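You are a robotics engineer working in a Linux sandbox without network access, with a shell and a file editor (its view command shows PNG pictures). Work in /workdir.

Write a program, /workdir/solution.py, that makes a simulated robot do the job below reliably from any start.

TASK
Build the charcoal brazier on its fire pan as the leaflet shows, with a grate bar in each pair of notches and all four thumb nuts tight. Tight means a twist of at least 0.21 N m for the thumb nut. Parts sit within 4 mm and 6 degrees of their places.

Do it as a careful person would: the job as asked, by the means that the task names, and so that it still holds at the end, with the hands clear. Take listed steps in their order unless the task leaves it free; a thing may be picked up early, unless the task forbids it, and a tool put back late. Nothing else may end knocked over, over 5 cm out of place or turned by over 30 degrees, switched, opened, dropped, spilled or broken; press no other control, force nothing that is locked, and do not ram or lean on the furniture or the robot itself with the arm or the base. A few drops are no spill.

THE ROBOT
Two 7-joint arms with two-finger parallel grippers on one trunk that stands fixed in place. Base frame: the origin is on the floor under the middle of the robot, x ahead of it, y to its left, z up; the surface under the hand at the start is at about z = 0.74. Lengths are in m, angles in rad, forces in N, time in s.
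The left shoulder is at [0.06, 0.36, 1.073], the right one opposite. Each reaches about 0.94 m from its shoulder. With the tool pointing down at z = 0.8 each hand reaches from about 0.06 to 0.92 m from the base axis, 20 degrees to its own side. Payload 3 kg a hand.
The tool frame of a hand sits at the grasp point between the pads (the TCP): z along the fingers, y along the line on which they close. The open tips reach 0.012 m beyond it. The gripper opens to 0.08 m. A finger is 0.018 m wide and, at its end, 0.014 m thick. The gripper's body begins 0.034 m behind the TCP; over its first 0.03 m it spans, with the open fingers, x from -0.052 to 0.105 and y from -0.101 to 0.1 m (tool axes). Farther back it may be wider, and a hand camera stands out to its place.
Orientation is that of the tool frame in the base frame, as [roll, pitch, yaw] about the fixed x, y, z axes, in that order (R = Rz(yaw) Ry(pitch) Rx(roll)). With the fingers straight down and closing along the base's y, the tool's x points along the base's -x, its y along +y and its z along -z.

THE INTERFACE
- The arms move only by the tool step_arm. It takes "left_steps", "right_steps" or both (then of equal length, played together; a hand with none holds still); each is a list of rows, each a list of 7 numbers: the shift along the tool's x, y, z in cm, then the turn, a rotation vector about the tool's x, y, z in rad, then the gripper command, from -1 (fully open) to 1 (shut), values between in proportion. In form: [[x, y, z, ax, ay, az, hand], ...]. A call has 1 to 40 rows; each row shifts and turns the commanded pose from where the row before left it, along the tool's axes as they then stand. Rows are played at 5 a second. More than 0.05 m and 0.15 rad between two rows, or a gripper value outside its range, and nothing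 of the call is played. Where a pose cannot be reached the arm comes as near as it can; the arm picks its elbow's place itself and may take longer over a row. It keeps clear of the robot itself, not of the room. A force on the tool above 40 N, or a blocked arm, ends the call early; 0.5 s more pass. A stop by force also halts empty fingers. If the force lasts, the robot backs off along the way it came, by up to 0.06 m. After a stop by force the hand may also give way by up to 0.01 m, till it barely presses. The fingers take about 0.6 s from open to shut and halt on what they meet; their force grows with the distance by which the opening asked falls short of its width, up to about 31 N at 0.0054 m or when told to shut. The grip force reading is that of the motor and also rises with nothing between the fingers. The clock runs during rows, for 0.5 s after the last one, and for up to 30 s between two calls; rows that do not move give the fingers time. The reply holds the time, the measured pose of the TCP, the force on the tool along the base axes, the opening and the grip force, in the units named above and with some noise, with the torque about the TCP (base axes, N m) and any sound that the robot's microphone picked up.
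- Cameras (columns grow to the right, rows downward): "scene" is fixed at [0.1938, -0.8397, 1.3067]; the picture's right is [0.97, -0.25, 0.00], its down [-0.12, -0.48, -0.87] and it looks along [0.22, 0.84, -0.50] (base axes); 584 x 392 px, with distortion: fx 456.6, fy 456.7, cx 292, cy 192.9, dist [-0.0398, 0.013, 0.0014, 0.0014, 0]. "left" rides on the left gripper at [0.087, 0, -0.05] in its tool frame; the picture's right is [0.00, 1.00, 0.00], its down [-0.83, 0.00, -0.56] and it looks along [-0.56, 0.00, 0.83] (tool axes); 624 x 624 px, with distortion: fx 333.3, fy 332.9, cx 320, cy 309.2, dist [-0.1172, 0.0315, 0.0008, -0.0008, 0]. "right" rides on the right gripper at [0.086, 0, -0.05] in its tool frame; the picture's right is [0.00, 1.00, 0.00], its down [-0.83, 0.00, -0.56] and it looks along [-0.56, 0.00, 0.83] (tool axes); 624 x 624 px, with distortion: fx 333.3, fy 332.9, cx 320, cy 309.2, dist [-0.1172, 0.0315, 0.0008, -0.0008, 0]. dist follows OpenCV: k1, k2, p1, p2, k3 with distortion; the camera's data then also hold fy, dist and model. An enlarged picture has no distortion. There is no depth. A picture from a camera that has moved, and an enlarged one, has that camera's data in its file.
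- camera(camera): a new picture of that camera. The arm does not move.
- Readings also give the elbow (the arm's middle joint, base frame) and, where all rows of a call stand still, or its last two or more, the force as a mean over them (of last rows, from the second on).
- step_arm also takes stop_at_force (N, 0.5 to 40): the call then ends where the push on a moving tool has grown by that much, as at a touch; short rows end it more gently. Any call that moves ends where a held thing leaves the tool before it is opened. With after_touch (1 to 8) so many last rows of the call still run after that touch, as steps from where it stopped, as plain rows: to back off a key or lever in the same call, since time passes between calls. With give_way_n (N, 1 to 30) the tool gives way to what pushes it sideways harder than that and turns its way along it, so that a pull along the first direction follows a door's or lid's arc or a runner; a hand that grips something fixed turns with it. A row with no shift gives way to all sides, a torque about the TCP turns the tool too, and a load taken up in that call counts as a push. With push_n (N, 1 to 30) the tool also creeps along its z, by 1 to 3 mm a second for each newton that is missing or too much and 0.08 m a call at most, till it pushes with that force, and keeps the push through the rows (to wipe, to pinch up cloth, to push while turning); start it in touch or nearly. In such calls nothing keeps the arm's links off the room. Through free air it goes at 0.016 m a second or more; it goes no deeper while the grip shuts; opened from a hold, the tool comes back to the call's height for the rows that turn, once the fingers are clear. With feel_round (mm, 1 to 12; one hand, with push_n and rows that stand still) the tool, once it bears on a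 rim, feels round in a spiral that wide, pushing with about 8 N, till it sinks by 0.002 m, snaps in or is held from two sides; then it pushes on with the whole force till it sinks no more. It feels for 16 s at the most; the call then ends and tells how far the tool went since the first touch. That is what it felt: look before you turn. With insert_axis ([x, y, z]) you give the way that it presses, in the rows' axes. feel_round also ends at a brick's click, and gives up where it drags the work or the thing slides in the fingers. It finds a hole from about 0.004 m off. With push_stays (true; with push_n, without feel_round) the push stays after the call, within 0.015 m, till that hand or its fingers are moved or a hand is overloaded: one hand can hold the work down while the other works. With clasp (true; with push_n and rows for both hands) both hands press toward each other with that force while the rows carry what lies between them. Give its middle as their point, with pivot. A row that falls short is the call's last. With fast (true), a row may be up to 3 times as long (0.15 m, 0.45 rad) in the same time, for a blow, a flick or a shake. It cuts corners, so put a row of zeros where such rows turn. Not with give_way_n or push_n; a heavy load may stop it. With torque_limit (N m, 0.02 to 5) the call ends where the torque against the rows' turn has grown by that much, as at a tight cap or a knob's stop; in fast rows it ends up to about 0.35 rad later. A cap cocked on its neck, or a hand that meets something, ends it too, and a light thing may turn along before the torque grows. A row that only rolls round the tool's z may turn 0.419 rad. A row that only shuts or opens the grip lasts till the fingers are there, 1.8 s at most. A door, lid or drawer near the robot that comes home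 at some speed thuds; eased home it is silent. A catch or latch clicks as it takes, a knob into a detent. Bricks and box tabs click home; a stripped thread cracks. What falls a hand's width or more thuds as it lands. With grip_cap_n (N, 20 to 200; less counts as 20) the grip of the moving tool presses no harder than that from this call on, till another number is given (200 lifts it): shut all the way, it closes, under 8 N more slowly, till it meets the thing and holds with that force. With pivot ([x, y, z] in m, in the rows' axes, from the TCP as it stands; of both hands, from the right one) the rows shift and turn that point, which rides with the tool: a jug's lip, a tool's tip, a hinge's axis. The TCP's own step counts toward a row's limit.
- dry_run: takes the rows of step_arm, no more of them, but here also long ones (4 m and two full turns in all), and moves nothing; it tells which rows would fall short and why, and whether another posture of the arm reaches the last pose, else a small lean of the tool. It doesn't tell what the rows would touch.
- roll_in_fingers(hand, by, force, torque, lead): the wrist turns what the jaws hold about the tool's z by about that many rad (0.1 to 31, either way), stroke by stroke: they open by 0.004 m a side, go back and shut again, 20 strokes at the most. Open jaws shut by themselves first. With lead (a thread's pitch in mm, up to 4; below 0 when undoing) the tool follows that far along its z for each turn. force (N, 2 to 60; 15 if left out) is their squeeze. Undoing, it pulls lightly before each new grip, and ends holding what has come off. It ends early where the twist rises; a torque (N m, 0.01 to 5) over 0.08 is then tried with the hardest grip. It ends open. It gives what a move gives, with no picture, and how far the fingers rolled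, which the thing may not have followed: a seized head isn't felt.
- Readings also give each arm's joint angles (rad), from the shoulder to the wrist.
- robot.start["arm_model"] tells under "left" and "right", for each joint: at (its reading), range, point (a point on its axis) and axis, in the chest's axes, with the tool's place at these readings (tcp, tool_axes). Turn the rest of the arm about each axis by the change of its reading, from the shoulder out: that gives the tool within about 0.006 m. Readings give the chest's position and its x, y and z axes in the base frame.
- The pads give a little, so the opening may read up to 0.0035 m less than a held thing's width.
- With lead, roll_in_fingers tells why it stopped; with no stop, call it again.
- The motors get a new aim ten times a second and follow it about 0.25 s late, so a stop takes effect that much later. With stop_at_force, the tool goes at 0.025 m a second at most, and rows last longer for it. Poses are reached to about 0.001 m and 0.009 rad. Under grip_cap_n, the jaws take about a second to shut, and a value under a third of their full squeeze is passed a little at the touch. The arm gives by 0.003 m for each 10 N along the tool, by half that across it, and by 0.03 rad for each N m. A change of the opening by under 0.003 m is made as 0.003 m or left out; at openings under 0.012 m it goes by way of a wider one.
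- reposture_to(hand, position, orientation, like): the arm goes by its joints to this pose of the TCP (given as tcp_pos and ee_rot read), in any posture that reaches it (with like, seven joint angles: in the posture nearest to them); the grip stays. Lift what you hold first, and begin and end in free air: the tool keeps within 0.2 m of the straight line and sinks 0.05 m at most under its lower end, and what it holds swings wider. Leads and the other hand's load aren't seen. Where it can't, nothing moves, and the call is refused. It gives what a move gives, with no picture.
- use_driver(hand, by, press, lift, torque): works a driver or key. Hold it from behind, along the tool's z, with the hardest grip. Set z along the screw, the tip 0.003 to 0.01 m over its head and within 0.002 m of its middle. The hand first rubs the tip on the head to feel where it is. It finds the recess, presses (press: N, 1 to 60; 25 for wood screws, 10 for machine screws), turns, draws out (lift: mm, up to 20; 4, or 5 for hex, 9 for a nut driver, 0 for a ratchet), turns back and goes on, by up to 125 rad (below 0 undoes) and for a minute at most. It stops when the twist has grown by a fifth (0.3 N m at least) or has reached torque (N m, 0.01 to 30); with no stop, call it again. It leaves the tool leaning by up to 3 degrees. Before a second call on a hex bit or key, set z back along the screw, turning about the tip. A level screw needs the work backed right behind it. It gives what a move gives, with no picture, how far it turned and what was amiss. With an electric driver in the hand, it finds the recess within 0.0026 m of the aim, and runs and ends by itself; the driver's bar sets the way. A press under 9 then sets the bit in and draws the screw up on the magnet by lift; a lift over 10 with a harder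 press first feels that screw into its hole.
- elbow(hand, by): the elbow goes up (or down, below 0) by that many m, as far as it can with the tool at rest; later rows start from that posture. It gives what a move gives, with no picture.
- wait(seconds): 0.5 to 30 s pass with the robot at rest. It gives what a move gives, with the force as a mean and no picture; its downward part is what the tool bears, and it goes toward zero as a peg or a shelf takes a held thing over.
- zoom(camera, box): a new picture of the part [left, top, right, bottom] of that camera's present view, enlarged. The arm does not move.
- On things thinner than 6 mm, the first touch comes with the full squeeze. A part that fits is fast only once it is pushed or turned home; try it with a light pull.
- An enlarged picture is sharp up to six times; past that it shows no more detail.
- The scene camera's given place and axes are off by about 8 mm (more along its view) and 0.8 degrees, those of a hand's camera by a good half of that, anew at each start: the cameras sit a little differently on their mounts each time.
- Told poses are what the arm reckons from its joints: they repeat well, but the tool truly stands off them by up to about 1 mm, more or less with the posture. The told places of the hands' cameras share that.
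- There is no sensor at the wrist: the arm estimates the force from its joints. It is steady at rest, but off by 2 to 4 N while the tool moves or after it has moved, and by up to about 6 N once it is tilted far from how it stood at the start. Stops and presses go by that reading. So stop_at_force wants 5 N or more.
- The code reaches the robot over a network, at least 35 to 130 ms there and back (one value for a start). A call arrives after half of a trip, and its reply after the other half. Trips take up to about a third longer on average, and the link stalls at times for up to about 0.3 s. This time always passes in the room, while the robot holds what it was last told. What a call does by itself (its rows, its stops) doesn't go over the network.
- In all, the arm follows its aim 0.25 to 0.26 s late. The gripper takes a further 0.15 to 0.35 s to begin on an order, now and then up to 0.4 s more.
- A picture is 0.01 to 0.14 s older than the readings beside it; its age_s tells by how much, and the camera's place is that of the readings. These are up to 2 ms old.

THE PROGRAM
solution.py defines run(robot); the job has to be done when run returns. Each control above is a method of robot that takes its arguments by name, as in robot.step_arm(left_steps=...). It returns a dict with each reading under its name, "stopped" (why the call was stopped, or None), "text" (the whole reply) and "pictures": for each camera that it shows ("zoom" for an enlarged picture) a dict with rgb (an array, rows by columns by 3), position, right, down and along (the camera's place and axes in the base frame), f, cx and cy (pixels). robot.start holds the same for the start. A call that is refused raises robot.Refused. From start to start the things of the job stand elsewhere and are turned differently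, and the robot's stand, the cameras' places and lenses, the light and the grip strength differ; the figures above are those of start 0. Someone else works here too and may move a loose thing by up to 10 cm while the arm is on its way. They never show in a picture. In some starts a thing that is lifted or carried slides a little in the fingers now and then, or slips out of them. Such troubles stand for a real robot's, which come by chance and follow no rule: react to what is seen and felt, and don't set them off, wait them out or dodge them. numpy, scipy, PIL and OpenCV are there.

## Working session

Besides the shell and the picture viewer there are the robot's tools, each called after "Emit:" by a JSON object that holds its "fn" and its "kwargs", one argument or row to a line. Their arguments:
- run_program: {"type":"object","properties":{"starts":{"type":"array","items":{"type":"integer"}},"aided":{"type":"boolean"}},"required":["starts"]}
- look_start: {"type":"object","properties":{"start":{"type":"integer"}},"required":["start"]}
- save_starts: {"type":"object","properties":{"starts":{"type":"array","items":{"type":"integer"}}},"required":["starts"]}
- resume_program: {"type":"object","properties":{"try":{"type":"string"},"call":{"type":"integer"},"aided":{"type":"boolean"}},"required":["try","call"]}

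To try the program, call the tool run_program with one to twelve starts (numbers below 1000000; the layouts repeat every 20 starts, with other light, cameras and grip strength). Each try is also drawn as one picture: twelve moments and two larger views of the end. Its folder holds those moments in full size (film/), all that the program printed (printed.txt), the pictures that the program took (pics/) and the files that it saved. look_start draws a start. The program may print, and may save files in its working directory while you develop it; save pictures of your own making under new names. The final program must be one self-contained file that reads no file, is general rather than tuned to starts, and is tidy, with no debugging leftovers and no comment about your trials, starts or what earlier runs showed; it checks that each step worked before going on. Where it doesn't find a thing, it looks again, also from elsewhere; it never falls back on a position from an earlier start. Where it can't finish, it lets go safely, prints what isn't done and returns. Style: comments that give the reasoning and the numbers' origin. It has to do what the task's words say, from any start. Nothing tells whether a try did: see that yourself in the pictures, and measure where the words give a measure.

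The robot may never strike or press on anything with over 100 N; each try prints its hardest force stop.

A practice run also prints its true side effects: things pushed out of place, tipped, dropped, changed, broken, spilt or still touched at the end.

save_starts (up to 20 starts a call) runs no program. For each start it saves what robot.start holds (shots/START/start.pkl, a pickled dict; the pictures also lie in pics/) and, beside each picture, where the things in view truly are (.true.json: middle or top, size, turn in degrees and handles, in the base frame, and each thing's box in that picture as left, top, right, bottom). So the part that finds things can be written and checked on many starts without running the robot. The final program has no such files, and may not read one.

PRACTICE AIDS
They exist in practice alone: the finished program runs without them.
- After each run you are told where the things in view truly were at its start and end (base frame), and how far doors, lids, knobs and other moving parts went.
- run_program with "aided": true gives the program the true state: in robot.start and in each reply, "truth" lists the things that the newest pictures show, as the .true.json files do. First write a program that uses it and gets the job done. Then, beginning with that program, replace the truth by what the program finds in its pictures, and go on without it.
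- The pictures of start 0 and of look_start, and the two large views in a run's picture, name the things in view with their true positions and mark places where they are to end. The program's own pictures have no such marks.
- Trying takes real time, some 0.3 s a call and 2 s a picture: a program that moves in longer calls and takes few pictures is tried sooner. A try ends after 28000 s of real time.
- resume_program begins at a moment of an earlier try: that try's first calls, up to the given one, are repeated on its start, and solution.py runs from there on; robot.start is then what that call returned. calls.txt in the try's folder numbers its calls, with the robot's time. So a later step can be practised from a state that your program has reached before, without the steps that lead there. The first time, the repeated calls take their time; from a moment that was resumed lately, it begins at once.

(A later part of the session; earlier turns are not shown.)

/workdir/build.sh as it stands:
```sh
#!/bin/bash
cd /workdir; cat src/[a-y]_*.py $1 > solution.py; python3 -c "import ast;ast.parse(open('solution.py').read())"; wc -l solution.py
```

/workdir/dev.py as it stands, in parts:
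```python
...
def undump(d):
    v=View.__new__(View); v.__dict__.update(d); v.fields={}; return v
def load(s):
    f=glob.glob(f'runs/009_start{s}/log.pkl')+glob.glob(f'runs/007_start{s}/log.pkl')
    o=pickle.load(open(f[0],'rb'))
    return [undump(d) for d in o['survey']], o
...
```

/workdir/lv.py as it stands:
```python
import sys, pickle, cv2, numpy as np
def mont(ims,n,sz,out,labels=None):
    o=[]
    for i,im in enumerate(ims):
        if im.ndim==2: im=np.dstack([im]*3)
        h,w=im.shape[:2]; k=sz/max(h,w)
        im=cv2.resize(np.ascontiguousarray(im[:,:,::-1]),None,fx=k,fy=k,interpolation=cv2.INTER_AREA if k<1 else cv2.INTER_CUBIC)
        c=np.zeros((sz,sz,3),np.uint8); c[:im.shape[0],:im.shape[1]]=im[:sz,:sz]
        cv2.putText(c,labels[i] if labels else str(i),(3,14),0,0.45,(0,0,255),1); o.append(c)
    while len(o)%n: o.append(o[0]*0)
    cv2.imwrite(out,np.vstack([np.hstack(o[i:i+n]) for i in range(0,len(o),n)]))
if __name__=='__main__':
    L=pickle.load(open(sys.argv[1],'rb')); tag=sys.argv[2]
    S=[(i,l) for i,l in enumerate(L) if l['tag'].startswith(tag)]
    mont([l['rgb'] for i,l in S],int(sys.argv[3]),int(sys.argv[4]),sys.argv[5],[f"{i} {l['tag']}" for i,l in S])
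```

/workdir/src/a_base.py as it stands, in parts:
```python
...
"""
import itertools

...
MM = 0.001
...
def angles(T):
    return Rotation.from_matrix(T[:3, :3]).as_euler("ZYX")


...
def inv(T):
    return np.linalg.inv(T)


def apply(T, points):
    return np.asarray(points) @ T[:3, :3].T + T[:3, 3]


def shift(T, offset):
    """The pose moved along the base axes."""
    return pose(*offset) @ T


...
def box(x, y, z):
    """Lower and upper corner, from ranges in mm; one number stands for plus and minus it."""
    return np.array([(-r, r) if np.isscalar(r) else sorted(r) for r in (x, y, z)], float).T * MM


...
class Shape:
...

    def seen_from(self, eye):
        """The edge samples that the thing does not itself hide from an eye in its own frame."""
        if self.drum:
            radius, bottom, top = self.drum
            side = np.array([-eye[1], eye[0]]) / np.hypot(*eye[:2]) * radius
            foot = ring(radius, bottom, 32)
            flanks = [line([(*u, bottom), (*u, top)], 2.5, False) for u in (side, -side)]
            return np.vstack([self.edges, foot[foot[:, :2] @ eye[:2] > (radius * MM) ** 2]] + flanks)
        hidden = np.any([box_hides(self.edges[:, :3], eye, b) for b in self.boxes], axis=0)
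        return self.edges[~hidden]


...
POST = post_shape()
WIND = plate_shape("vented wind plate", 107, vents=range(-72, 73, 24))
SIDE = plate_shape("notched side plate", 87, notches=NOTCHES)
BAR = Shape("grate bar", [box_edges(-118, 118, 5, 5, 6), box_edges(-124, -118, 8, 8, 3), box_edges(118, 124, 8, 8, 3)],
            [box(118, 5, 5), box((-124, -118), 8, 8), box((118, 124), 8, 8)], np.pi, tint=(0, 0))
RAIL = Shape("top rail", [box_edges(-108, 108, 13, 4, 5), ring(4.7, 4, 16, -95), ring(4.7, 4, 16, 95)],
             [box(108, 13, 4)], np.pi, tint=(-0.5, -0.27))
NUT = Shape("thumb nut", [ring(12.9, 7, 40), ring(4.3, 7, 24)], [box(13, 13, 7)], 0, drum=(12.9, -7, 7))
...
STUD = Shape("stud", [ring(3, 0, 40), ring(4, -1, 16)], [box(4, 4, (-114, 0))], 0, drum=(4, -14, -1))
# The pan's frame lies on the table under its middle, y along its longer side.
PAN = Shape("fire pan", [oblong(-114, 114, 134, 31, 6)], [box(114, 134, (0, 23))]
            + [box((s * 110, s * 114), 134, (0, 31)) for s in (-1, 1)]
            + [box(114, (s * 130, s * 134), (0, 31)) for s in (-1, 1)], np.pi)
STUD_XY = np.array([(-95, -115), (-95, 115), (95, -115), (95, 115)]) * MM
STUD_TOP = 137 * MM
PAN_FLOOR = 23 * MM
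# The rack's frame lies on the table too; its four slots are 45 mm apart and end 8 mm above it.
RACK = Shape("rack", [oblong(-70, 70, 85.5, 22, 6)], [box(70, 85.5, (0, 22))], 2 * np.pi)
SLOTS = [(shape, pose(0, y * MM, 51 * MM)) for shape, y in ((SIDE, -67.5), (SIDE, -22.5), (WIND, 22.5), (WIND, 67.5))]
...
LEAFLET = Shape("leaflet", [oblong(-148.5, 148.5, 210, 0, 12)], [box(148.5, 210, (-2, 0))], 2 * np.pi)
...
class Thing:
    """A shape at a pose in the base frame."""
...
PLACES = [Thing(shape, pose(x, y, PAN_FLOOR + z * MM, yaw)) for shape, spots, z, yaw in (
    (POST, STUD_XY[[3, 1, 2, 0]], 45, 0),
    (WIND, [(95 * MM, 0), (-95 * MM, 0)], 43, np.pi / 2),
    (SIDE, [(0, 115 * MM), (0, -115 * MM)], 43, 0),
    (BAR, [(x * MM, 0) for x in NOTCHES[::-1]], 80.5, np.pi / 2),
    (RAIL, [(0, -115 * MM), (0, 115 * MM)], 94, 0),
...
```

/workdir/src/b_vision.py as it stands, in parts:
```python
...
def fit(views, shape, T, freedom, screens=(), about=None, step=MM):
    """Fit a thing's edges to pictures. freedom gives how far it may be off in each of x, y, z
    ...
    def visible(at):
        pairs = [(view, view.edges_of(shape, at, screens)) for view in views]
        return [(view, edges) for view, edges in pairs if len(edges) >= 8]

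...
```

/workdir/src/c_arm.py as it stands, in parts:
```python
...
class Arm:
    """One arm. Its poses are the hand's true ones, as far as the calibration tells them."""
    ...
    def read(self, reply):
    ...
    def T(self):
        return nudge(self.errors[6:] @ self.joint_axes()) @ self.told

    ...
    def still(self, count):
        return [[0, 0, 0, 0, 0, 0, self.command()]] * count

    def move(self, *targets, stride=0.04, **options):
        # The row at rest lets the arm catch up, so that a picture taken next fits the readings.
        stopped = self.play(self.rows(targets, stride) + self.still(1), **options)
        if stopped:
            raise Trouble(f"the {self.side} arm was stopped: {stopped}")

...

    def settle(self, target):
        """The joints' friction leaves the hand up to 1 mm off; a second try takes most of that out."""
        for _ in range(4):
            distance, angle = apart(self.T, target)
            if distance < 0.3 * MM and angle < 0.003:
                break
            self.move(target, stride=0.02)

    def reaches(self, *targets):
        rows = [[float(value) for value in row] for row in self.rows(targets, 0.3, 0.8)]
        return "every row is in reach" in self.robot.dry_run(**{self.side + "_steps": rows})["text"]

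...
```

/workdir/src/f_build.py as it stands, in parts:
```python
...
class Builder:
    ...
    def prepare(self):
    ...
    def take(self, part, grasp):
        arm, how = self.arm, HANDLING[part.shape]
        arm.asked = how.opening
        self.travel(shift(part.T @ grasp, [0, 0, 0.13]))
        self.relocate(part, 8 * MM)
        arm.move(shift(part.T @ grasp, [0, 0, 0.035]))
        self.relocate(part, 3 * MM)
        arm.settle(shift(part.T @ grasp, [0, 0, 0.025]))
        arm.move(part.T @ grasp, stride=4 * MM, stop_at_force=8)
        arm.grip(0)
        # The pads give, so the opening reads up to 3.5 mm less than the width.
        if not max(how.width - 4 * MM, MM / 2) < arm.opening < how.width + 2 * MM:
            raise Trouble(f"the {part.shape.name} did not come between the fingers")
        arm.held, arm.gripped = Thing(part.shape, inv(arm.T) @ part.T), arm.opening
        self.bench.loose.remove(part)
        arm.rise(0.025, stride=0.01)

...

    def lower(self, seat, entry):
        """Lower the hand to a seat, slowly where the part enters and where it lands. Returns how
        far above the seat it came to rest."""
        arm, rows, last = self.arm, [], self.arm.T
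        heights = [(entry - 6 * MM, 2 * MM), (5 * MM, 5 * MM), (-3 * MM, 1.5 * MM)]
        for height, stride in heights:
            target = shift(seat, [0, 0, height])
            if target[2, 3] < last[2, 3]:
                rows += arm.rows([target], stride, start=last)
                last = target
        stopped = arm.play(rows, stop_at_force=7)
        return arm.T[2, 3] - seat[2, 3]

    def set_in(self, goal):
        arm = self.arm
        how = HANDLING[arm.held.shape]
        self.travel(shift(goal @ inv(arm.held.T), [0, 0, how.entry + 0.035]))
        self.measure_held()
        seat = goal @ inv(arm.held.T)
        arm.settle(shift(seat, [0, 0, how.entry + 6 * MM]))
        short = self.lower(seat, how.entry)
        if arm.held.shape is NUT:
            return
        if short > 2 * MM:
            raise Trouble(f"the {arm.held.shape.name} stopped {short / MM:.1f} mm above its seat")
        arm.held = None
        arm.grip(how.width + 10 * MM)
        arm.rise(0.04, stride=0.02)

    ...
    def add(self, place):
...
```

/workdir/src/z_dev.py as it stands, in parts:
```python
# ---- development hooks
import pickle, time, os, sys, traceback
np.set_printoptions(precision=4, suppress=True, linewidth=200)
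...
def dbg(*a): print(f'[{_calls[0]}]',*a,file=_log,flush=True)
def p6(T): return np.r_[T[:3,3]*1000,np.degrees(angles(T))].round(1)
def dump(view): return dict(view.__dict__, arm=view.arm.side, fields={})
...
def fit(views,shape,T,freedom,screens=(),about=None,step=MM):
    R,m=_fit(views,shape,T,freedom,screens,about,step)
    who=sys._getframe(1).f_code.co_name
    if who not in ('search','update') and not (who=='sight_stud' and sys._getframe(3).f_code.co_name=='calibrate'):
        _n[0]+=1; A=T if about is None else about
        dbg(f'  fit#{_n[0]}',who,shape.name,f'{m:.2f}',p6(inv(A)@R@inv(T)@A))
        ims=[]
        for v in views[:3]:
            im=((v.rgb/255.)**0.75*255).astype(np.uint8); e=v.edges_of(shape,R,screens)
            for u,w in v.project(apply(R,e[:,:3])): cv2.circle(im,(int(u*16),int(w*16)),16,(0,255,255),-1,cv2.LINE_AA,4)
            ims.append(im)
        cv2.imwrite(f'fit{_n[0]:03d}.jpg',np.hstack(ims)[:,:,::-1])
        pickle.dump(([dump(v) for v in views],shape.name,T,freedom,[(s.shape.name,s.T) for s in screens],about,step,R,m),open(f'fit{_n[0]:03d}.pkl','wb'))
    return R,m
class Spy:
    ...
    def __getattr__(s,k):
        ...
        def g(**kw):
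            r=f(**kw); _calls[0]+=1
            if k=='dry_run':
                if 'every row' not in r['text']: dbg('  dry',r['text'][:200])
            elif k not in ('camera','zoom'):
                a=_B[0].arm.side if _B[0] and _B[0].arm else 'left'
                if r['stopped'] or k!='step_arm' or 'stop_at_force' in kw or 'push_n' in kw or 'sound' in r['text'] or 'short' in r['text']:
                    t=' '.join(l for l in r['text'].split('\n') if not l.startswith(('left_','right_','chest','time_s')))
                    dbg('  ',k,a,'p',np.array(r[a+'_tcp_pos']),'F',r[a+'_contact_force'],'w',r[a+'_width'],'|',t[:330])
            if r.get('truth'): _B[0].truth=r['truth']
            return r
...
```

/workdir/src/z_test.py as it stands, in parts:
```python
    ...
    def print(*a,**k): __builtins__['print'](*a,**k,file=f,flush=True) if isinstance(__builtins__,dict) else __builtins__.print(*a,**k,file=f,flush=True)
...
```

```bash
cd /workdir && cut -c1-420 runs/011_start2/dbg.txt; ls runs/011_start2 | head -30
```

```text
[6]   fit#1 find_pan fire pan 0.86 [ 0.6 -0.5  3.3  0.9  0.   0. ]
[10]   fit#2 sight_stud stud 0.69 [-4.8 -2.3  0.   0.   0.   0. ]
[11]   fit#3 sight_stud stud 0.69 [-3.5  6.5  0.   0.   0.   0. ]
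[12]   fit#4 sight_stud stud 0.64 [ 2.5 -2.7  0.   0.   0.   0. ]
[13]   fit#5 sight_stud stud 0.59 [3.2 5.3 0.  0.  0.  0. ]
[17]   fit#6 sight_stud stud 0.73 [ 4.1 -0.2  0.   0.   0.   0. ]
[18]   fit#7 sight_stud stud 0.71 [ 4.2 -0.3  0.   0.   0.   0. ]
[19]   fit#8 sight_stud stud 0.73 [ 4.  -0.3  0.   0.   0.   0. ]
[20]   fit#9 sight_stud stud 0.59 [ 4.3 -0.3  0.   0.   0.   0. ]
[24]   fit#10 sight_stud stud 0.72 [0.2 0.4 0.  0.  0.  0. ]
[25]   fit#11 sight_stud stud 0.75 [0.1 0.2 0.  0.  0.  0. ]
[26]   fit#12 sight_stud stud 0.77 [-0.   0.2  0.   0.   0.   0. ]
[27]   fit#13 sight_stud stud 0.61 [0.1 0.1 0.  0.  0.  0. ]
[31]   fit#14 sight_stud stud 0.60 [-0.3 -0.9  0.   0.   0.   0. ]
[32]   fit#15 sight_stud stud 0.75 [ 0.1 -0.5  0.   0.   0.   0. ]
[33]   fit#16 sight_stud stud 0.70 [-0.2 -0.3  0.   0.   0.   0. ]
[34]   fit#17 sight_stud stud 0.62 [ 0.1 -0.7  0.   0.   0.   0. ]
[38]   fit#18 sight_stud stud 0.71 [ 0.  -0.1  0.   0.   0.   0. ]
[39]   fit#19 sight_stud stud 0.68 [ 0.  -0.1  0.   0.   0.   0. ]
[40]   fit#20 sight_stud stud 0.58 [ 0.3 -0.2  0.   0.   0.   0. ]
[41]   fit#21 sight_stud stud 0.62 [-0.1 -0.2  0.   0.   0.   0. ]
[45]   fit#22 sight_stud stud 0.60 [-0.4  0.1  0.  -0.   0.   0. ]
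[49]   fit#23 sight_stud stud 0.59 [-0.2 -0.1  0.   0.   0.   0. ]
[53]   fit#24 sight_stud stud 0.72 [-0.3 -0.2  0.  -0.   0.   0. ]
[57]   fit#25 sight_stud stud 0.75 [-0.1  0.2  0.   0.   0.   0. ]
[57] calibrate left [500.9   9.8 740.    0.1   0.    0. ] 4s
[72]   fit#26 sight_stud stud 0.77 [-1.2 -2.9  0.  -0.   0.   0. ]
[73]   fit#27 sight_stud stud 0.71 [-1.  -3.7  0.  -0.   0.   0. ]
[74]   fit#28 sight_stud stud 0.72 [-1.5 -2.8  0.  -0.   0.   0. ]
[75]   fit#29 sight_stud stud 0.62 [-1.9 -3.7  0.  -0.   0.   0. ]
[79]   fit#30 sight_stud stud 0.77 [2.2 0.4 0.  0.  0.  0. ]
[80]   fit#31 sight_stud stud 0.65 [2.3 0.2 0.  0.  0.  0. ]
[81]   fit#32 sight_stud stud 0.75 [2.2 0.3 0.  0.  0.  0. ]
[82]   fit#33 sight_stud stud 0.62 [2.2 0.4 0.  0.  0.  0. ]
[86]   fit#34 sight_stud stud 0.77 [0.4 0.2 0.  0.  0.  0. ]
[87]   fit#35 sight_stud stud 0.66 [0.3 0.1 0.  0.  0.  0. ]
[88]   fit#36 sight_stud stud 0.74 [0.4 0.2 0.  0.  0.  0. ]
[89]   fit#37 sight_stud stud 0.61 [0.2 0.3 0.  0.  0.  0. ]
[93]   fit#38 sight_stud stud 0.72 [-0.1 -0.7  0.  -0.   0.   0. ]
[94]   fit#39 sight_stud stud 0.54 [-0.1 -0.6  0.  -0.   0.   0. ]
[95]   fit#40 sight_stud stud 0.67 [-0.1 -0.6  0.  -0.   0.   0. ]
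[96]   fit#41 sight_stud stud 0.51 [-0.2 -0.7  0.  -0.   0.   0. ]
[100]   fit#42 sight_stud stud 0.77 [ 0.2  0.   0.  -0.   0.   0. ]
[101]   fit#43 sight_stud stud 0.59 [ 0.2  0.1  0.  -0.   0.   0. ]
[102]   fit#44 sight_stud stud 0.54 [ 0.4 -0.1  0.  -0.   0.   0. ]
[103]   fit#45 sight_stud stud 0.59 [ 0.1 -0.1  0.  -0.   0.   0. ]
[107]   fit#46 sight_stud stud 0.53 [-0.3  0.3  0.   0.   0.   0. ]
[111]   fit#47 sight_stud stud 0.58 [0.3 0.2 0.  0.  0.  0. ]
[115]   fit#48 sight_stud stud 0.70 [ 0.4 -0.1  0.  -0.   0.   0. ]
[119]   fit#49 sight_stud stud 0.60 [-0.1 -0.2  0.   0.   0.   0. ]
[119] calibrate right [500.4   7.9 740.   -0.1   0.    0. ] 5s
[128] update [('notched', 499, -294), ('notched', 543, -286), ('vented ', 587, -278), ('vented ', 631, -270), ('post', 413, -274), ('post', 412, -333), ('post', 410, -400), ('post', 337, -90), ('top rai', 617, 413), ('top rai', 548, 309), ('grate b', 388, 309), ('grate b', 496, 340), ('grate b', 350, 334), ('grate b', 435, 290), ('thumb n', 350, -233), ('thumb n', 531, -162), ('thumb n', 667, 28), ('thumb n', 788, 32
[132]   fit#50 relocate post 0.89 [-0.3  0.7  0.   0.1  0.   0. ]
[135]   fit#51 relocate post 0.84 [-0.3 -0.1 -0.   0.   0.   0. ]
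[140]    step_arm right p [ 0.4124 -0.2738  0.8252] F [0.9, -0.6, 1.6] w 0.042 | right joints allow a turn about the tool's z of: [2.793, -2.967]
[142] take right post [ 411.7 -274.7  785.    59.5    0.     0. ] w 0.0259 F [-1.8  0.2 -1.9] q [-0.1 -0.   0.3  2.8  0.   0.3 -0.8] 0s
[145]   fit#52 measure_held post 0.69 [ 1.5  0.  -1.7 -0.   0.1  0. ]
[145]   fit#53 measure_held post 0.77 [-0.3  0.4  0.2  0.1 -0.1 -0.1]
[145] measure_held [  0.9   0.4 -41.6   0.1  -0.1  -0.1] F [-0.8  0.5 -0.5] 0s
[150]    step_arm right p [0.5968 0.1232 0.9475] F [0.4, 0.6, 1.6] w 0.0259 | right joints allow a turn about the tool's z of: [2.967, -3.142] stopped in row 11 (right hand): the force on the tool changed by as much as was asked; the commanded pose now lies on the row's line, as far along as the tool got
[150] lower 97.6 0s
calls.txt
dbg.txt
film
film.png
fit001.jpg
fit001.pkl
fit002.jpg
fit002.pkl
fit003.jpg
fit003.pkl
fit004.jpg
fit004.pkl
fit005.jpg
fit005.pkl
fit006.jpg
fit006.pkl
fit007.jpg
fit007.pkl
fit008.jpg
fit008.pkl
fit009.jpg
fit009.pkl
fit010.jpg
fit010.pkl
fit011.jpg
fit011.pkl
fit012.jpg
fit012.pkl
fit013.jpg
fit013.pkl
```

```bash
cd /workdir && tail -4 runs/011_start2/calls.txt | cut -c1-600; python3 - <<'E'
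import cv2,numpy as np
from lv import mont
d='runs/011_start2/'
a=cv2.imread(d+'fit053.jpg')[:,:,::-1]
mont([cv2.imread(d+'fit051.jpg')[:,:,::-1],a[:,:624],a[:,624:],cv2.imread(d+'fit024.jpg')[:,:,::-1]],2,624,'tmp/a.png')
E
```

```text
147 152.8 s step_arm
148 153.8 s step_arm
149 154.8 s step_arm
150 157.5 s step_arm
```

View /workdir/tmp/a.png

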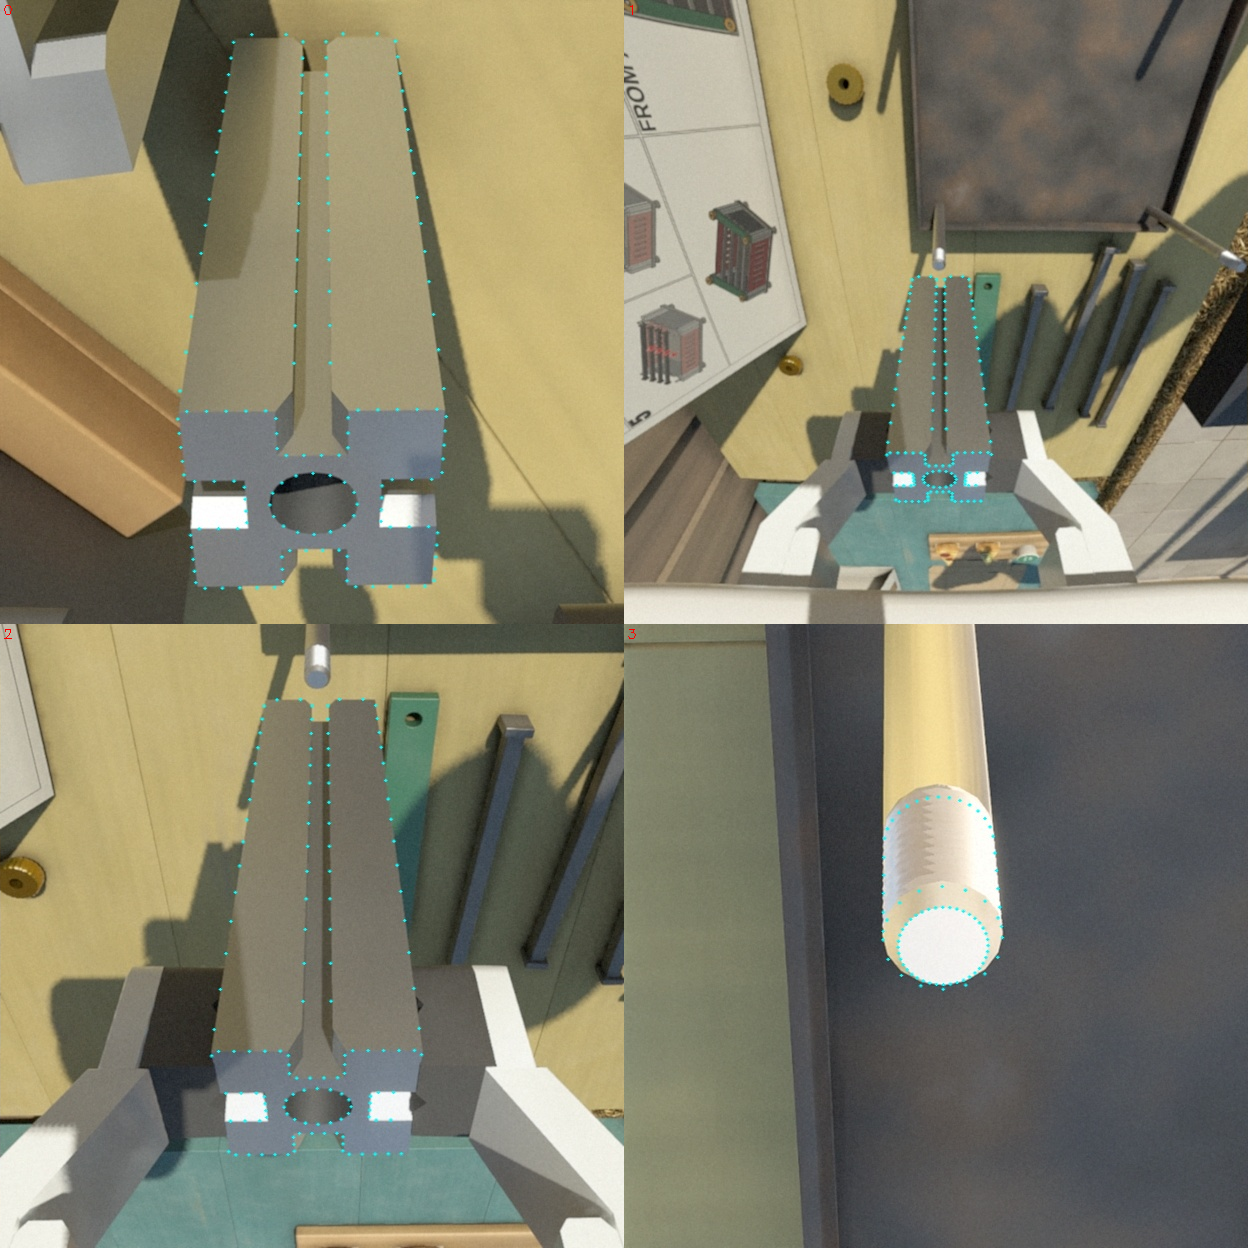

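```bash
cd /workdir && python3 - <<'E'
s=open('src/c_arm.py').read()
old=s[s.index("    def settle(self"):s.index("    def reaches(self")]
new='''    def approach(self, target, heights):
        """Come down over a target in stages. The joints' friction puts the hand up to 1.5 mm off its
        line, by about as much in each stage, so each stage takes out what the last one left."""
        for height in heights:
            self.move(shift(target, [0, 0, height]), stride=0.01 if height > 0.03 else 4 * MM)

'''
s=s.replace(old,new)
open('src/c_arm.py','w').write(s)
s=open('src/f_build.py').read()
s=s.replace("arm.settle(shift(part.T @ grasp, [0, 0, 0.025]))","arm.approach(part.T @ grasp, [0.025])")
s=s.replace("arm.settle(shift(seat, [0, 0, how.entry + 6 * MM]))","arm.approach(seat, how.entry + np.array([26, 18, 11, 5]) * MM)")
old=s[s.index("    def lower(self"):s.index("    def set_in(self")]
new='''    def lower(self, seat, entry):
        """Lower the hand to a seat, slowly where the part enters and where it lands. Returns how
        far above the seat it came to rest."""
        arm = self.arm
        for height, stride in ((entry - 8 * MM, 2 * MM), (entry - 22 * MM, 2 * MM), (6 * MM, 4 * MM), (-3 * MM, 1.5 * MM)):
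            if seat[2, 3] + height < arm.T[2, 3] and (height > 4 * MM or stride < 2 * MM):
                if arm.play(arm.rows([shift(seat, [0, 0, height])], stride), stop_at_force=7):
                    break
        return arm.T[2, 3] - seat[2, 3]

'''
s=s.replace(old,new)
s=s.replace('''        if arm.held.shape is NUT:
            return
        if short''','''        if arm.held.shape is NUT:
            return
        if short > 2 * MM:
            arm.play(arm.still(5), push_n=8, feel_round=2)
            short = self.lower(seat, 0)
        if short''')
open('src/f_build.py','w').write(s)
s=open('src/z_dev.py').read()
s=s.replace("not (who=='sight_stud' and sys._getframe(3).f_code.co_name=='calibrate')","not (who=='sight_stud' and sys._getframe(2).f_code.co_name=='calibrate')")
s=s.replace("t=' '.join(l for l in r['text'].split('\\n') if not l.startswith(('left_','right_','chest','time_s')))","t=' '.join(l for l in r['text'].split('\\n') if not l.startswith(('left_','right_','chest','time_s')))\n                    t=re.sub(r'(left|right) joints allow a turn[^\\]]*\\]','',t).replace(\"the force on the tool changed by as much as was asked; the commanded pose now lies on the row's line, as far along as the tool got\",'FORCE')")
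s=s.replace("import pickle,","import re, pickle,")
s+='''
_rows=Arm.rows
def rows(s,targets,*a,**k):
    s.aim=targets[-1]; return _rows(s,targets,*a,**k)
Arm.rows=rows
_play=Arm.play
def play(s,rows,**o):
    r=_play(s,rows,**o)
    if VERBOSE and s.held and hasattr(s,'aim') and sys._getframe(2).f_code.co_name in ('approach','set_in'): dbg('     off',p6(inv(s.aim)@s.T),'F',s.force)
    return r
Arm.play=play
VERBOSE=False
SHAPES={x.name:x for x in (POST,WIND,SIDE,BAR,RAIL,NUT,STUD,PAN,RACK,LEAFLET)}
def _th(t): return None if t is None else (t.shape.name,t.T)
def _un(t): return None if t is None else Thing(SHAPES[t[0]],t[1])
def checkpoint(b):
    e=b.bench
    pickle.dump(dict(start={k:b.robot.start[k] for k in ('arm_model','chest position')},arms=[(a.errors,a.asked,b.pan_for.get(a)) for a in b.arms],arm=b.arms.index(b.arm),
      bench=([_th(t) for t in (e.pan,e.leaflet,e.rack)],[_th(t) for t in e.loose],[_th(t) for t in e.built],[i for i,x in enumerate(SLOTS) if any(x is y for y in e.slots)])),open(f'ck{_calls[0]}.pkl','wb'))
    dbg('checkpoint',len(e.built))
def resumed(robot):
    folder,call=open('/workdir/resume.txt').read().split(); _calls[0]=int(call)
    d=pickle.load(open(f'/workdir/runs/{folder}/ck{call}.pkl','rb'))
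    spy=Spy(robot); spy.start={**robot.start,**d['start']}
    b=Builder(spy); _B[0]=b
    for a,(er,asked,pan) in zip(b.arms,d['arms']): a.errors,a.asked,b.pan_for[a]=er,asked,pan
    b.arm=b.arms[d['arm']]; e=b.bench; x,l,bu,sl=d['bench']
    e.pan,e.leaflet,e.rack=[_un(t) for t in x]; e.loose=[_un(t) for t in l]; e.built=[_un(t) for t in bu]; e.slots=[SLOTS[i] for i in sl]
    return b
def begin(robot):
    if robot.start['time_s']>1: return resumed(robot)
    b=Builder(Spy(robot)); _B[0]=b; b.prepare(); b.arm.read(b.robot.wait(seconds=0.5)); checkpoint(b); return b
'''
open('src/z_dev.py','w').write(s)
E
cat > src/z_run1.py <<'E'
VERBOSE=True
def run(robot):
    try:
        b=begin(robot)
        for place in PLACES[len(b.bench.built):15]:
            b.add(place); b.arm.read(b.robot.wait(seconds=0.5)); checkpoint(b)
    except Trouble as e: print('TROUBLE',e)
E
sed -i "s/if r\['stopped'\] or k!='step_arm' or/if r['stopped'] or k not in ('step_arm','wait') or/; s/ or 'stop_at_force' in kw or/ or/" src/z_dev.py
./build.sh "src/z_dev.py src/z_run1.py"
```

```text
1102 solution.py
```

Emit:
{"fn": "run_program", "kwargs": {
  "starts": [2],
  "aided": true
}}

```text
start 2: the program ran to its end; ended at 346 s after 266 calls; force stops 0; side effects: brazier vented is still touched; picture: runs/012_start2/film.png
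truly, at the start (base frame, m): grooved post middle [0.337, -0.088, 0.785], turned -106.0 degrees; grate bar middle [0.35, 0.335, 0.748], turned -92.0 degrees; grooved post middle [0.413, -0.272, 0.785], turned 150.0 degrees; grate bar middle [0.388, 0.31, 0.748], turned -90.0 degrees; grooved post middle [0.41, -0.398, 0.785], turned -93.0 degrees; grate bar middle [0.435, 0.292, 0.748], turned -95.0 degrees; grooved post middle [0.412, -0.331, 0.785], turned -23.0 degrees; grate bar middle [0.497, 0.341, 0.748], turned -93.0 degrees; vented wind plate middle [0.587, -0.276, 0.791], turned -80.0 degrees; notched side plate middle [0.499, -0.292, 0.791], turned -80.0 degrees; top rail middle [0.547, 0.311, 0.744], turned -91.0 degrees; vented wind plate middle [0.632, -0.268, 0.791], turned -80.0 degrees; notched side plate middle [0.543, -0.284, 0.791], turned -80.0 degrees; top rail middle [0.617, 0.414, 0.744], turned -86.0 degrees; thumb nut middle [0.787, 0.329, 0.747], turned -12.0 degrees; thumb nut middle [0.531, -0.16, 0.747], turned 148.0 degrees
truly, at the end (base frame, m): grooved post middle [0.404, -0.106, 0.809], turned 178.0 degrees; grate bar middle [0.35, 0.335, 0.748], turned -92.0 degrees; grooved post middle [0.409, 0.123, 0.809], turned 179.0 degrees; grate bar middle [0.388, 0.31, 0.748], turned -90.0 degrees; grooved post middle [0.599, 0.12, 0.809], turned -93.0 degrees; grate bar middle [0.435, 0.292, 0.748], turned -95.0 degrees; grooved post middle [0.595, -0.111, 0.809], turned 0.0 degrees; grate bar middle [0.497, 0.341, 0.748], turned -93.0 degrees; vented wind plate middle [0.587, -0.276, 0.791], turned -80.0 degrees; notched side plate middle [0.499, -0.292, 0.791], turned -80.0 degrees; top rail middle [0.547, 0.311, 0.744], turned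 -91.0 degrees; vented wind plate middle [0.596, -0.002, 0.868], turned -88.0 degrees; notched side plate middle [0.543, -0.284, 0.791], turned -80.0 degrees; top rail middle [0.617, 0.414, 0.744], turned -86.0 degrees; thumb nut middle [0.787, 0.329, 0.747], turned -12.0 degrees; thumb nut middle [0.531, -0.16, 0.747], turned 148.0 degrees
TROUBLE the vented wind plate stopped 61.1 mm above its seat
```

```bash
cd /workdir && grep -v sight_stud runs/012_start2/dbg.txt | sed -n '5,200p' | cut -c1-300
```

```text
[129] checkpoint 0
[133]   fit#2 relocate post 0.87 [-0.4  0.1  0.  -0.   0.   0. ]
[136]   fit#3 relocate post 0.81 [-0.8  0.3  0.  -0.1  0.   0. ]
[140] take right post [ 409.1 -401.   785.    87.2    0.     0. ] w 0.0259 F [ 1.  -1.  -3.7] q [-0.1 -0.1  0.   2.9 -0.   0.3 -1.6] 0s
[143]   fit#4 measure_held post 0.51 [ 1.5 -0.  -1.  -0.  -0.3  0. ]
[143]   fit#5 measure_held post 0.77 [-0.4  0.6  0.2 -0.1 -0.1  0. ]
[143] measure_held [  2.    0.6 -40.7  -0.1  -0.4   0. ] F [ 0.1 -0.3 -1.2] 0s
[144]      off [ 0.3 -0.2  1.2  0.2 -0.2  0. ] F [ 0.5 -0.5 -0.9]
[145]      off [-0.3  0.3 -0.4  0.2  0.2 -0.1] F [ 0.8  0.7 -0.8]
[146]      off [ 0.4  0.2  0.1 -0.2 -0.1  0. ] F [ 0.4  0.8 -0.2]
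[147]      off [-0.5 -0.5 -0.2  0.2 -0.1  0. ] F [0.7 1.1 1.4]
[151]    step_arm right p [0.596  0.1222 0.8492] F [-1.1, 0.3, 0.4] w 0.0259 |  stopped in row 7 (right hand): FORCE
[151] lower 0.3 0s
[156]   fit#6 inspect post 0.89 [-0.3 -0.2  0.5 -0.3  0.   0. ]
[156] inspect [ 95.2 114.7  68.5  89.7   0.    0. ] 1s
[157] checkpoint 1
[161]   fit#7 relocate post 0.90 [-0.3  0.1  0.   0.9  0.   0. ]
[164]   fit#8 relocate post 0.83 [-0.5  0.1  0.   0.2  0.   0. ]
[168] take right post [ 411.7 -275.   785.    59.5    0.     0. ] w 0.0259 F [-0.6  0.  -1. ] q [-0.  -0.   0.3  2.8  0.   0.3 -0.8] 0s
[171]   fit#9 measure_held post 0.67 [ 0.9  0.  -1.4 -0.  -0.  -0. ]
[171]   fit#10 measure_held post 0.77 [-0.4  0.5  0.2 -0.2 -0.1 -0.4]
[171] measure_held [  1.3   0.1 -41.   -0.2  -0.1  -0.4] F [ 0.2  0.1 -0.6] 0s
[172]      off [-0.6  0.8 -0.2  0.  -0.1 -0.1] F [-0.2 -0.1 -0.1]
[173]      off [-0.1 -0.4  0.4  0.   0.  -0.1] F [ 1.3 -0.1  1.2]
[174]      off [ 0.9 -0.1 -0.1  0.  -0.1 -0.1] F [0.5 0.2 1.5]
[175]      off [-0.6  0.1 -0.6  0.   0.2  0.3] F [-0.1 -0.4 -0.5]
[177]    step_arm right p [0.4063 0.1231 0.9472] F [-0.3, -0.2, 0.8] w 0.0259 |  stopped in row 8 (right hand): FORCE
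[177] lower 97.9 0s
[178]    step_arm right p [0.4058 0.1229 0.8671] F [-0.4, 0.2, 0.2] w 0.0259 |  the right tool went since the first touch: [-0.0004, -0.0002, -0.0799]
[180]    step_arm right p [0.406  0.1228 0.8493] F [-0.6, -0.5, 1.9] w 0.0259 |  stopped in row 7 (right hand): FORCE
[180] lower 0.0 0s
[185]   fit#11 inspect post 0.88 [-1.2  0.6  0.7  0.7  0.   0. ]
[185] inspect [-95.6 113.8  68.7  90.7   0.    0. ] 1s
[186] checkpoint 2
[190]   fit#12 relocate post 0.84 [-0.1  0.1  0.  -0.1  0.   0. ]
[193]   fit#13 relocate post 0.77 [-1.  -0.1  0.  -0.1  0.   0. ]
[197] take right post [ 411.  -334.3  785.    67.2    0.     0. ] w 0.0259 F [ 0.5 -0.1 -1.5] q [-0.1 -0.1  0.1  2.9  0.   0.3 -1.1] 0s
[200]   fit#14 measure_held post 0.54 [ 6.2  0.  -4.1  0.  -2.5  0. ]
[200]   fit#15 measure_held post 0.63 [-2.5  0.7  1.4 -1.3  0.8 -0.1]
[200] measure_held [  5.8   0.5 -43.4  -1.3  -1.7  -0.1] F [-1.2  1.2  0. ] 0s
[201]      off [ 0.2 -0.1  0.3 -0.1  0.1  0.2] F [-0.1  2.5 -0.8]
[202]      off [-0.5  0.8 -0.1  0.4  0.   0. ] F [ 0.1  0.  -0.1]
[203]      off [ 0.4 -0.6  0.  -0.1  0.1  0.1] F [-0.2  1.4  1. ]
[204]      off [ 0.  -0.  -0.1 -0.1  0.   0.1] F [0.5 1.6 1. ]
[205]    step_arm right p [ 0.5962 -0.1109  0.9639] F [0.9, 0.0, 1.3] w 0.0259 |  stopped in row 7 (right hand): FORCE
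[205] lower 112.1 0s
[206]    step_arm right p [ 0.5966 -0.108   0.9468] F [0.6, 0.8, -0.9] w 0.0259 |  the right tool went since the first touch: [0.0002, 0.0028, -0.017] stopped in row 5 (right hand): it sank and bears again, or is held from two sides; the commanded pose is now the measured one
[208]    step_arm right p [ 0.5965 -0.1095  0.8497] F [1.5, 4.6, 0.2] w 0.0259 |  stopped in row 7 (right hand): FORCE
[208] lower -2.0 0s
[213]   fit#16 inspect post 0.92 [-1.5 -0.4  1.   1.4  0.   0. ]
[213] inspect [  95.4 -116.5   69.    91.4    0.     0. ] 1s
[214] checkpoint 3
[220]   fit#17 relocate post 0.93 [ 1.7 -0.5  0.  -0.2  0.   0. ]
[223]   fit#18 relocate post 0.78 [-0.1 -0.1 -0.   0.   0.   0. ]
[227] take left post [338.4 -88.7 785.   74.2   0.    0. ] w 0.0259 F [-0.1 -0.5 -3. ] q [ 0.6  0.3  0.4  2.3 -0.2  0.5  0.9] 0s
[230]   fit#19 measure_held post 0.43 [ 4.8 -0.  -2.   0.  -1.7  0. ]
[230]   fit#20 measure_held post 0.86 [-5.   0.8  2.5 -0.   1.6  0.3]
[230] measure_held [ -1.    1.  -39.6  90.   -0.3  -0.1] F [-0.9 -1.3 -1.5] 0s
[231]      off [ 0.4 -0.3  0.2 -0.1 -0.2 -0. ] F [ 0.1 -1.3  0.5]
[232]      off [-0.5  0.3 -0.9  0.4 -0.   0.4] F [-0.1 -1.4 -0.1]
[233]      off [ 0.3 -0.3  1.  -0.1  0.2 -0.2] F [ 0.6 -0.9 -0.3]
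[234]      off [-0.3  0.1 -0.1 -0.1 -0.4 -0. ] F [ 0.9 -0.5 -1.6]
[236]    step_arm left p [ 0.405  -0.1069  0.9476] F [0.4, -0.5, 0.7] w 0.0259 |  stopped in row 7 (left hand): FORCE
[236] lower 99.4 0s
[237]    step_arm left p [ 0.4045 -0.1081  0.867 ] F [-0.9, -0.1, 0.3] w 0.0259 |  the left tool went since the first touch: [-0.0012, -0.0014, -0.0805]
[239]    step_arm left p [ 0.4053 -0.1068  0.8496] F [-0.3, -0.7, 0.9] w 0.0259 |  stopped in row 7 (left hand): FORCE
[239] lower 1.3 0s
[244]   fit#21 inspect post 0.88 [-0.2  0.2  1.9 -0.1  0.   0. ]
[244] inspect [ -95.2 -114.8   69.9   -0.2    0.     0. ] 1s
[245] checkpoint 4
[250]   fit#22 relocate vented wind plate 0.84 [-0.6  0.6 -0.   0.1  0.   0. ]
[252]   fit#23 relocate vented wind plate 0.80 [ 0.5 -0.  -0.  -0.1  0.   0. ]
[256] take right vented wind plate [ 631.6 -270.3  791.   -79.9    0.     0. ] w 0.0021 F [ 0.   0.7 -2.5] q [ 0.   0.4  0.1  2.1 -0.1  0.6 -1.6] 0s
[259]   fit#24 measure_held vented wind plate 0.89 [ 5.3  0.  -2.5  0.  -4.5 -0. ]
[259]   fit#25 measure_held vented wind plate 0.48 [-0.  -0.1 -2.2 -0.1  2.8  0.1]
[259] measure_held [ 23.1   0.  -42.4 179.9   1.7  -0.1] F [-0.1  0.9 -1. ] 0s
[260]      off [-0.2  0.4 -0.3 -0.2  0.4  0. ] F [ 0.4  1.2 -1. ]
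[261]      off [-0.1 -0.6  0.2  0.2 -0.   0.3] F [-0.5  0.2 -0.2]
[262]      off [ 2.2 -0.4  3.1  0.1  0.1 -0.7] F [0.2 4.5 4.8]
[263]      off [ 4.   0.2  4.3  0.3 -0.  -0.3] F [ 1.4 11.1 11.8]
[264]    step_arm right p [ 0.5954 -0.0093  0.9457] F [0.1, 0.2, -1.0] w 0.0021 |  stopped in row 4 (right hand): FORCE
[264] lower 96.5 0s
[265]    step_arm right p [ 0.5956 -0.0084  0.9123] F [-0.4, 0.8, 0.1] w 0.0021 |  the right tool went since the first touch: [-0.0003, 0.0014, -0.0159] stopped in row 5 (right hand): it sank and bears again, or is held from two sides; the commanded pose is now the measured one
[266]    step_arm right p [ 0.596  -0.0074  0.9102] F [0.0, 0.7, -2.2] w 0.0021 |  stopped in row 3 (right hand): FORCE
[266] lower 61.1 0s
```

```bash
cd /workdir && python3 - <<'E'
import cv2,numpy as np
from lv import mont
d='runs/012_start2/'
a=cv2.imread(d+'fit025.jpg')[:,:,::-1]; b=cv2.imread(d+'fit024.jpg')[:,:,::-1]
mont([cv2.imread(d+'fit022.jpg')[:,:,::-1],a[:,:624],a[:,624:],b[:,624:]],2,624,'tmp/a.png')
E
```

```text
(no output)
```

View /workdir/tmp/a.png

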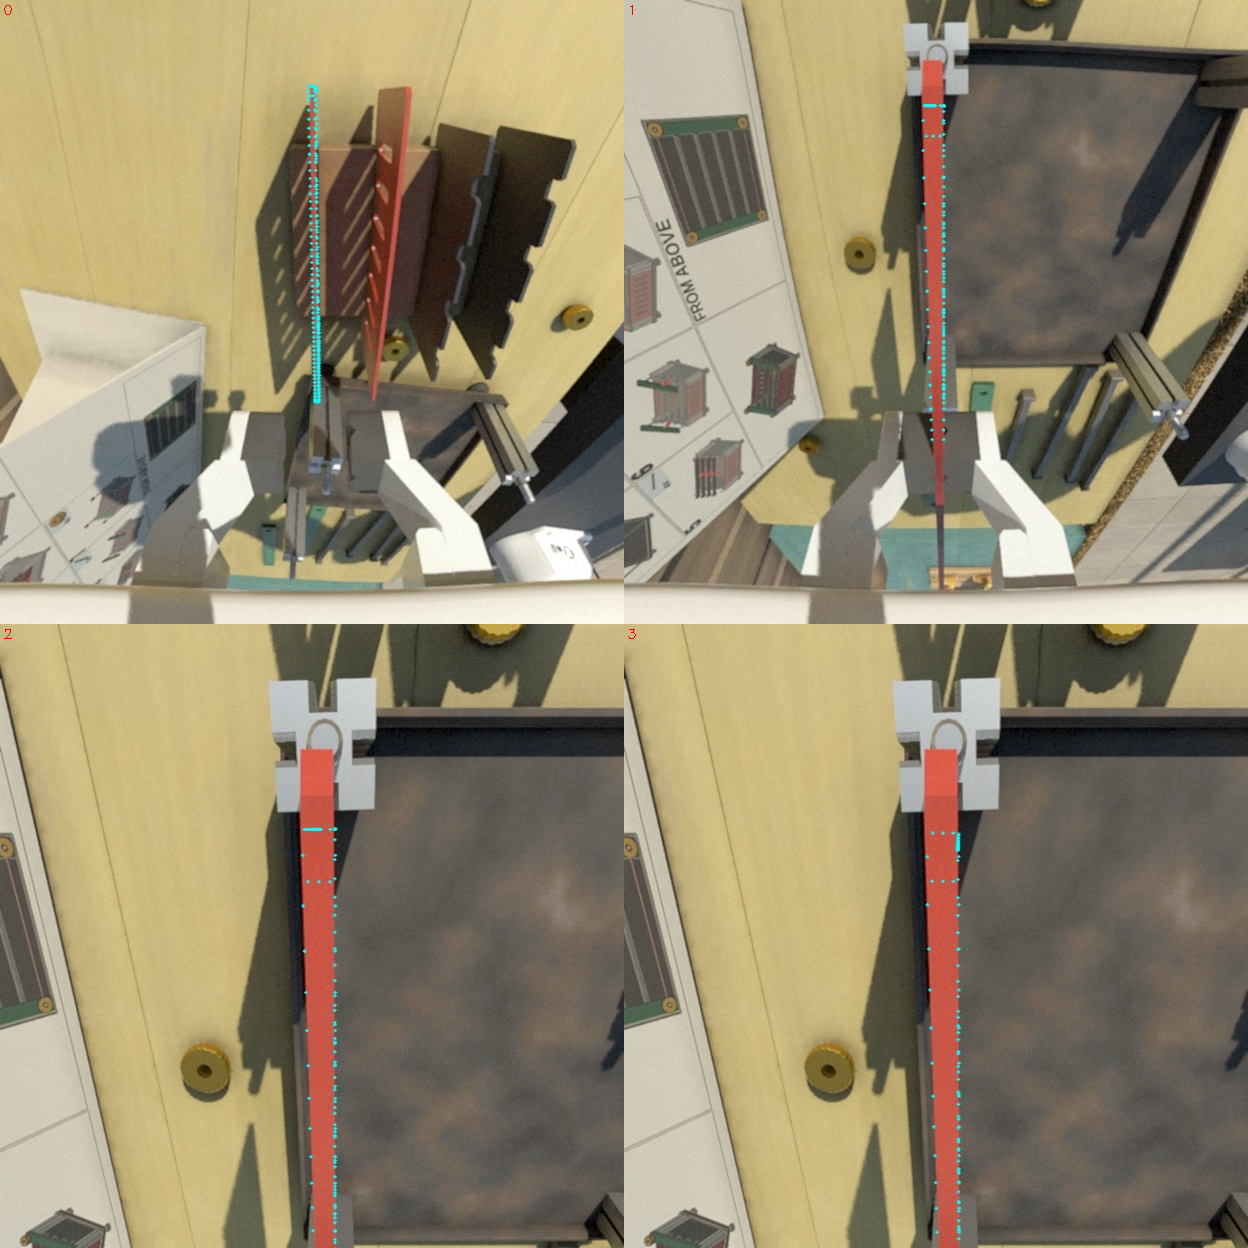

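```bash
cd /workdir && python3 - <<'E'
s=open('src/a_base.py').read()
s=s.replace("STUD_TOP = 137 * MM\nPAN_FLOOR = 23 * MM","STUD_TOP = 138 * MM\nPAN_FLOOR = 24 * MM").replace("box(114, 134, (0, 23))","box(114, 134, (0, 24))")
s=s.replace('''    def seen_from(self, eye):''','''    def only(self, chosen):
        """The same shape with some of its edge samples."""
        part = copy.copy(self)
        part.edges = self.edges[chosen]
        return part

    def seen_from(self, eye):''').replace("import itertools","import copy\nimport itertools")
open('src/a_base.py','w').write(s)
s=open('src/b_vision.py').read()
s=s.replace("if len(edges) >= 8]","if len(edges) >= 3]")
open('src/b_vision.py','w').write(s)
E
cat >> src/d_find.py <<'E'


def fit_held(views, shape, T, slide):
    """Fit a part in the fingers, given its expected pose in the hand's frame. The fingers centre it
    across to within the calibration's 1.5 mm; along them it may have slid or pivoted by slide."""
    hand = views[0].hand
    T = hand @ T
    if shape.half[0] < 0.05:
        T, _ = fit(views, shape, T, [slide, 1.5 * MM, slide, 0, 0, 0], about=hand, step=0.6 * MM)
        if slide > 3 * MM:
            T, _ = fit(views, shape, T, [slide, 0, slide, 0, slide / 0.04, 0], about=hand, step=0.6 * MM)
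        T, mark = fit(views, shape, T, [MM / 4, MM / 4, MM / 4, 0.005, 0.005, 0.005], about=hand, step=0.5 * MM)
        return inv(hand) @ T, mark
    # The long edges of the top tell all but the place along them. The few cross edges near the
    # camera tell that, and are fitted by themselves so as not to be outvoted.
    upper = shape.edges[:, 2] > max(0, shape.half[2] - 11 * MM)
    lengthwise = np.abs(shape.edges[:, 3]) > 0.999
    near = apply(inv(hand) @ T, shape.edges[:, :3])[:, 0] < -0.045
    along, across = shape.only(upper & lengthwise), shape.only(upper & near & ~lengthwise & (np.abs(shape.edges[:, 4]) > 0.3))
    T, _ = fit(views, along, T, [0, 1.5 * MM, slide, 0, 0, 0.01], about=hand, step=0.4 * MM)
    T, side_mark = fit(views, along, T, [0, MM / 4, slide, 0, slide / 0.05, 0.003], about=hand, step=0.4 * MM)
    T, end_mark = fit(views, across, T, [slide + 2 * MM, 0, 0, 0, 0, 0], step=0.3 * MM)
    return inv(hand) @ T, min(side_mark, end_mark)
E
cat >> dev.py <<'E'
SH={x.name:x for x in (POST,WIND,SIDE,BAR,RAIL,NUT,STUD,PAN,RACK,LEAFLET)}
def p6(T): return np.r_[T[:3,3]*1000,np.degrees(angles(T))].round(1)
def loadfit(run,n):
    V,name,T,fr,scr,about,step,R,m=pickle.load(open(f'runs/{run}/fit{n:03d}.pkl','rb'))
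    return [undump(v) for v in V],SH[name],T,[Thing(SH[a],b) for a,b in scr],R
E
python3 - <<'E'
from dev import *
for n in (4,9,14,19,24):
    V,sh,T,_,_=loadfit('012_start2',n); T0=inv(V[0].hand)@T
    print(n,p6(T0))
    for slide in (0.002,0.008):
        R,m=fit_held(V,sh,T0,slide); print('   ',p6(R),round(m,2))
E
```

```text
4 [  0.6  -0.  -39.9  -0.    0.    0. ]
    [  2.    0.6 -40.7  -0.2  -0.4   0. ] 0.77
    [  2.    0.6 -40.7  -0.1  -0.4   0. ] 0.77
9 [  0.7  -0.  -39.9  -0.    0.   -0. ]
    [  1.4   0.2 -41.   -0.1  -0.1  -0.4] 0.77
    [  1.3   0.1 -41.   -0.2  -0.1  -0.4] 0.77
14 [  0.9   0.  -40.7   0.    0.    0. ]
    [  1.6   1.3 -41.8   0.   -0.4   0.8] 0.81
    [  1.6   1.3 -41.8   0.   -0.4   0.8] 0.81
19 [ -0.9  -0.  -40.   90.    0.    0. ]
    [ -1.3   1.  -39.5  89.8  -0.3   0. ] 0.88
    [ -1.3   1.  -39.5  89.9  -0.3   0. ] 0.88
24 [  16.8    0.   -37.9 -180.     0.     0. ]
    [  12.8    0.1  -45.1 -179.9    0.5    0. ] 0.84
    [  12.8    0.1  -45.  -179.9    0.5    0. ] 0.85
```

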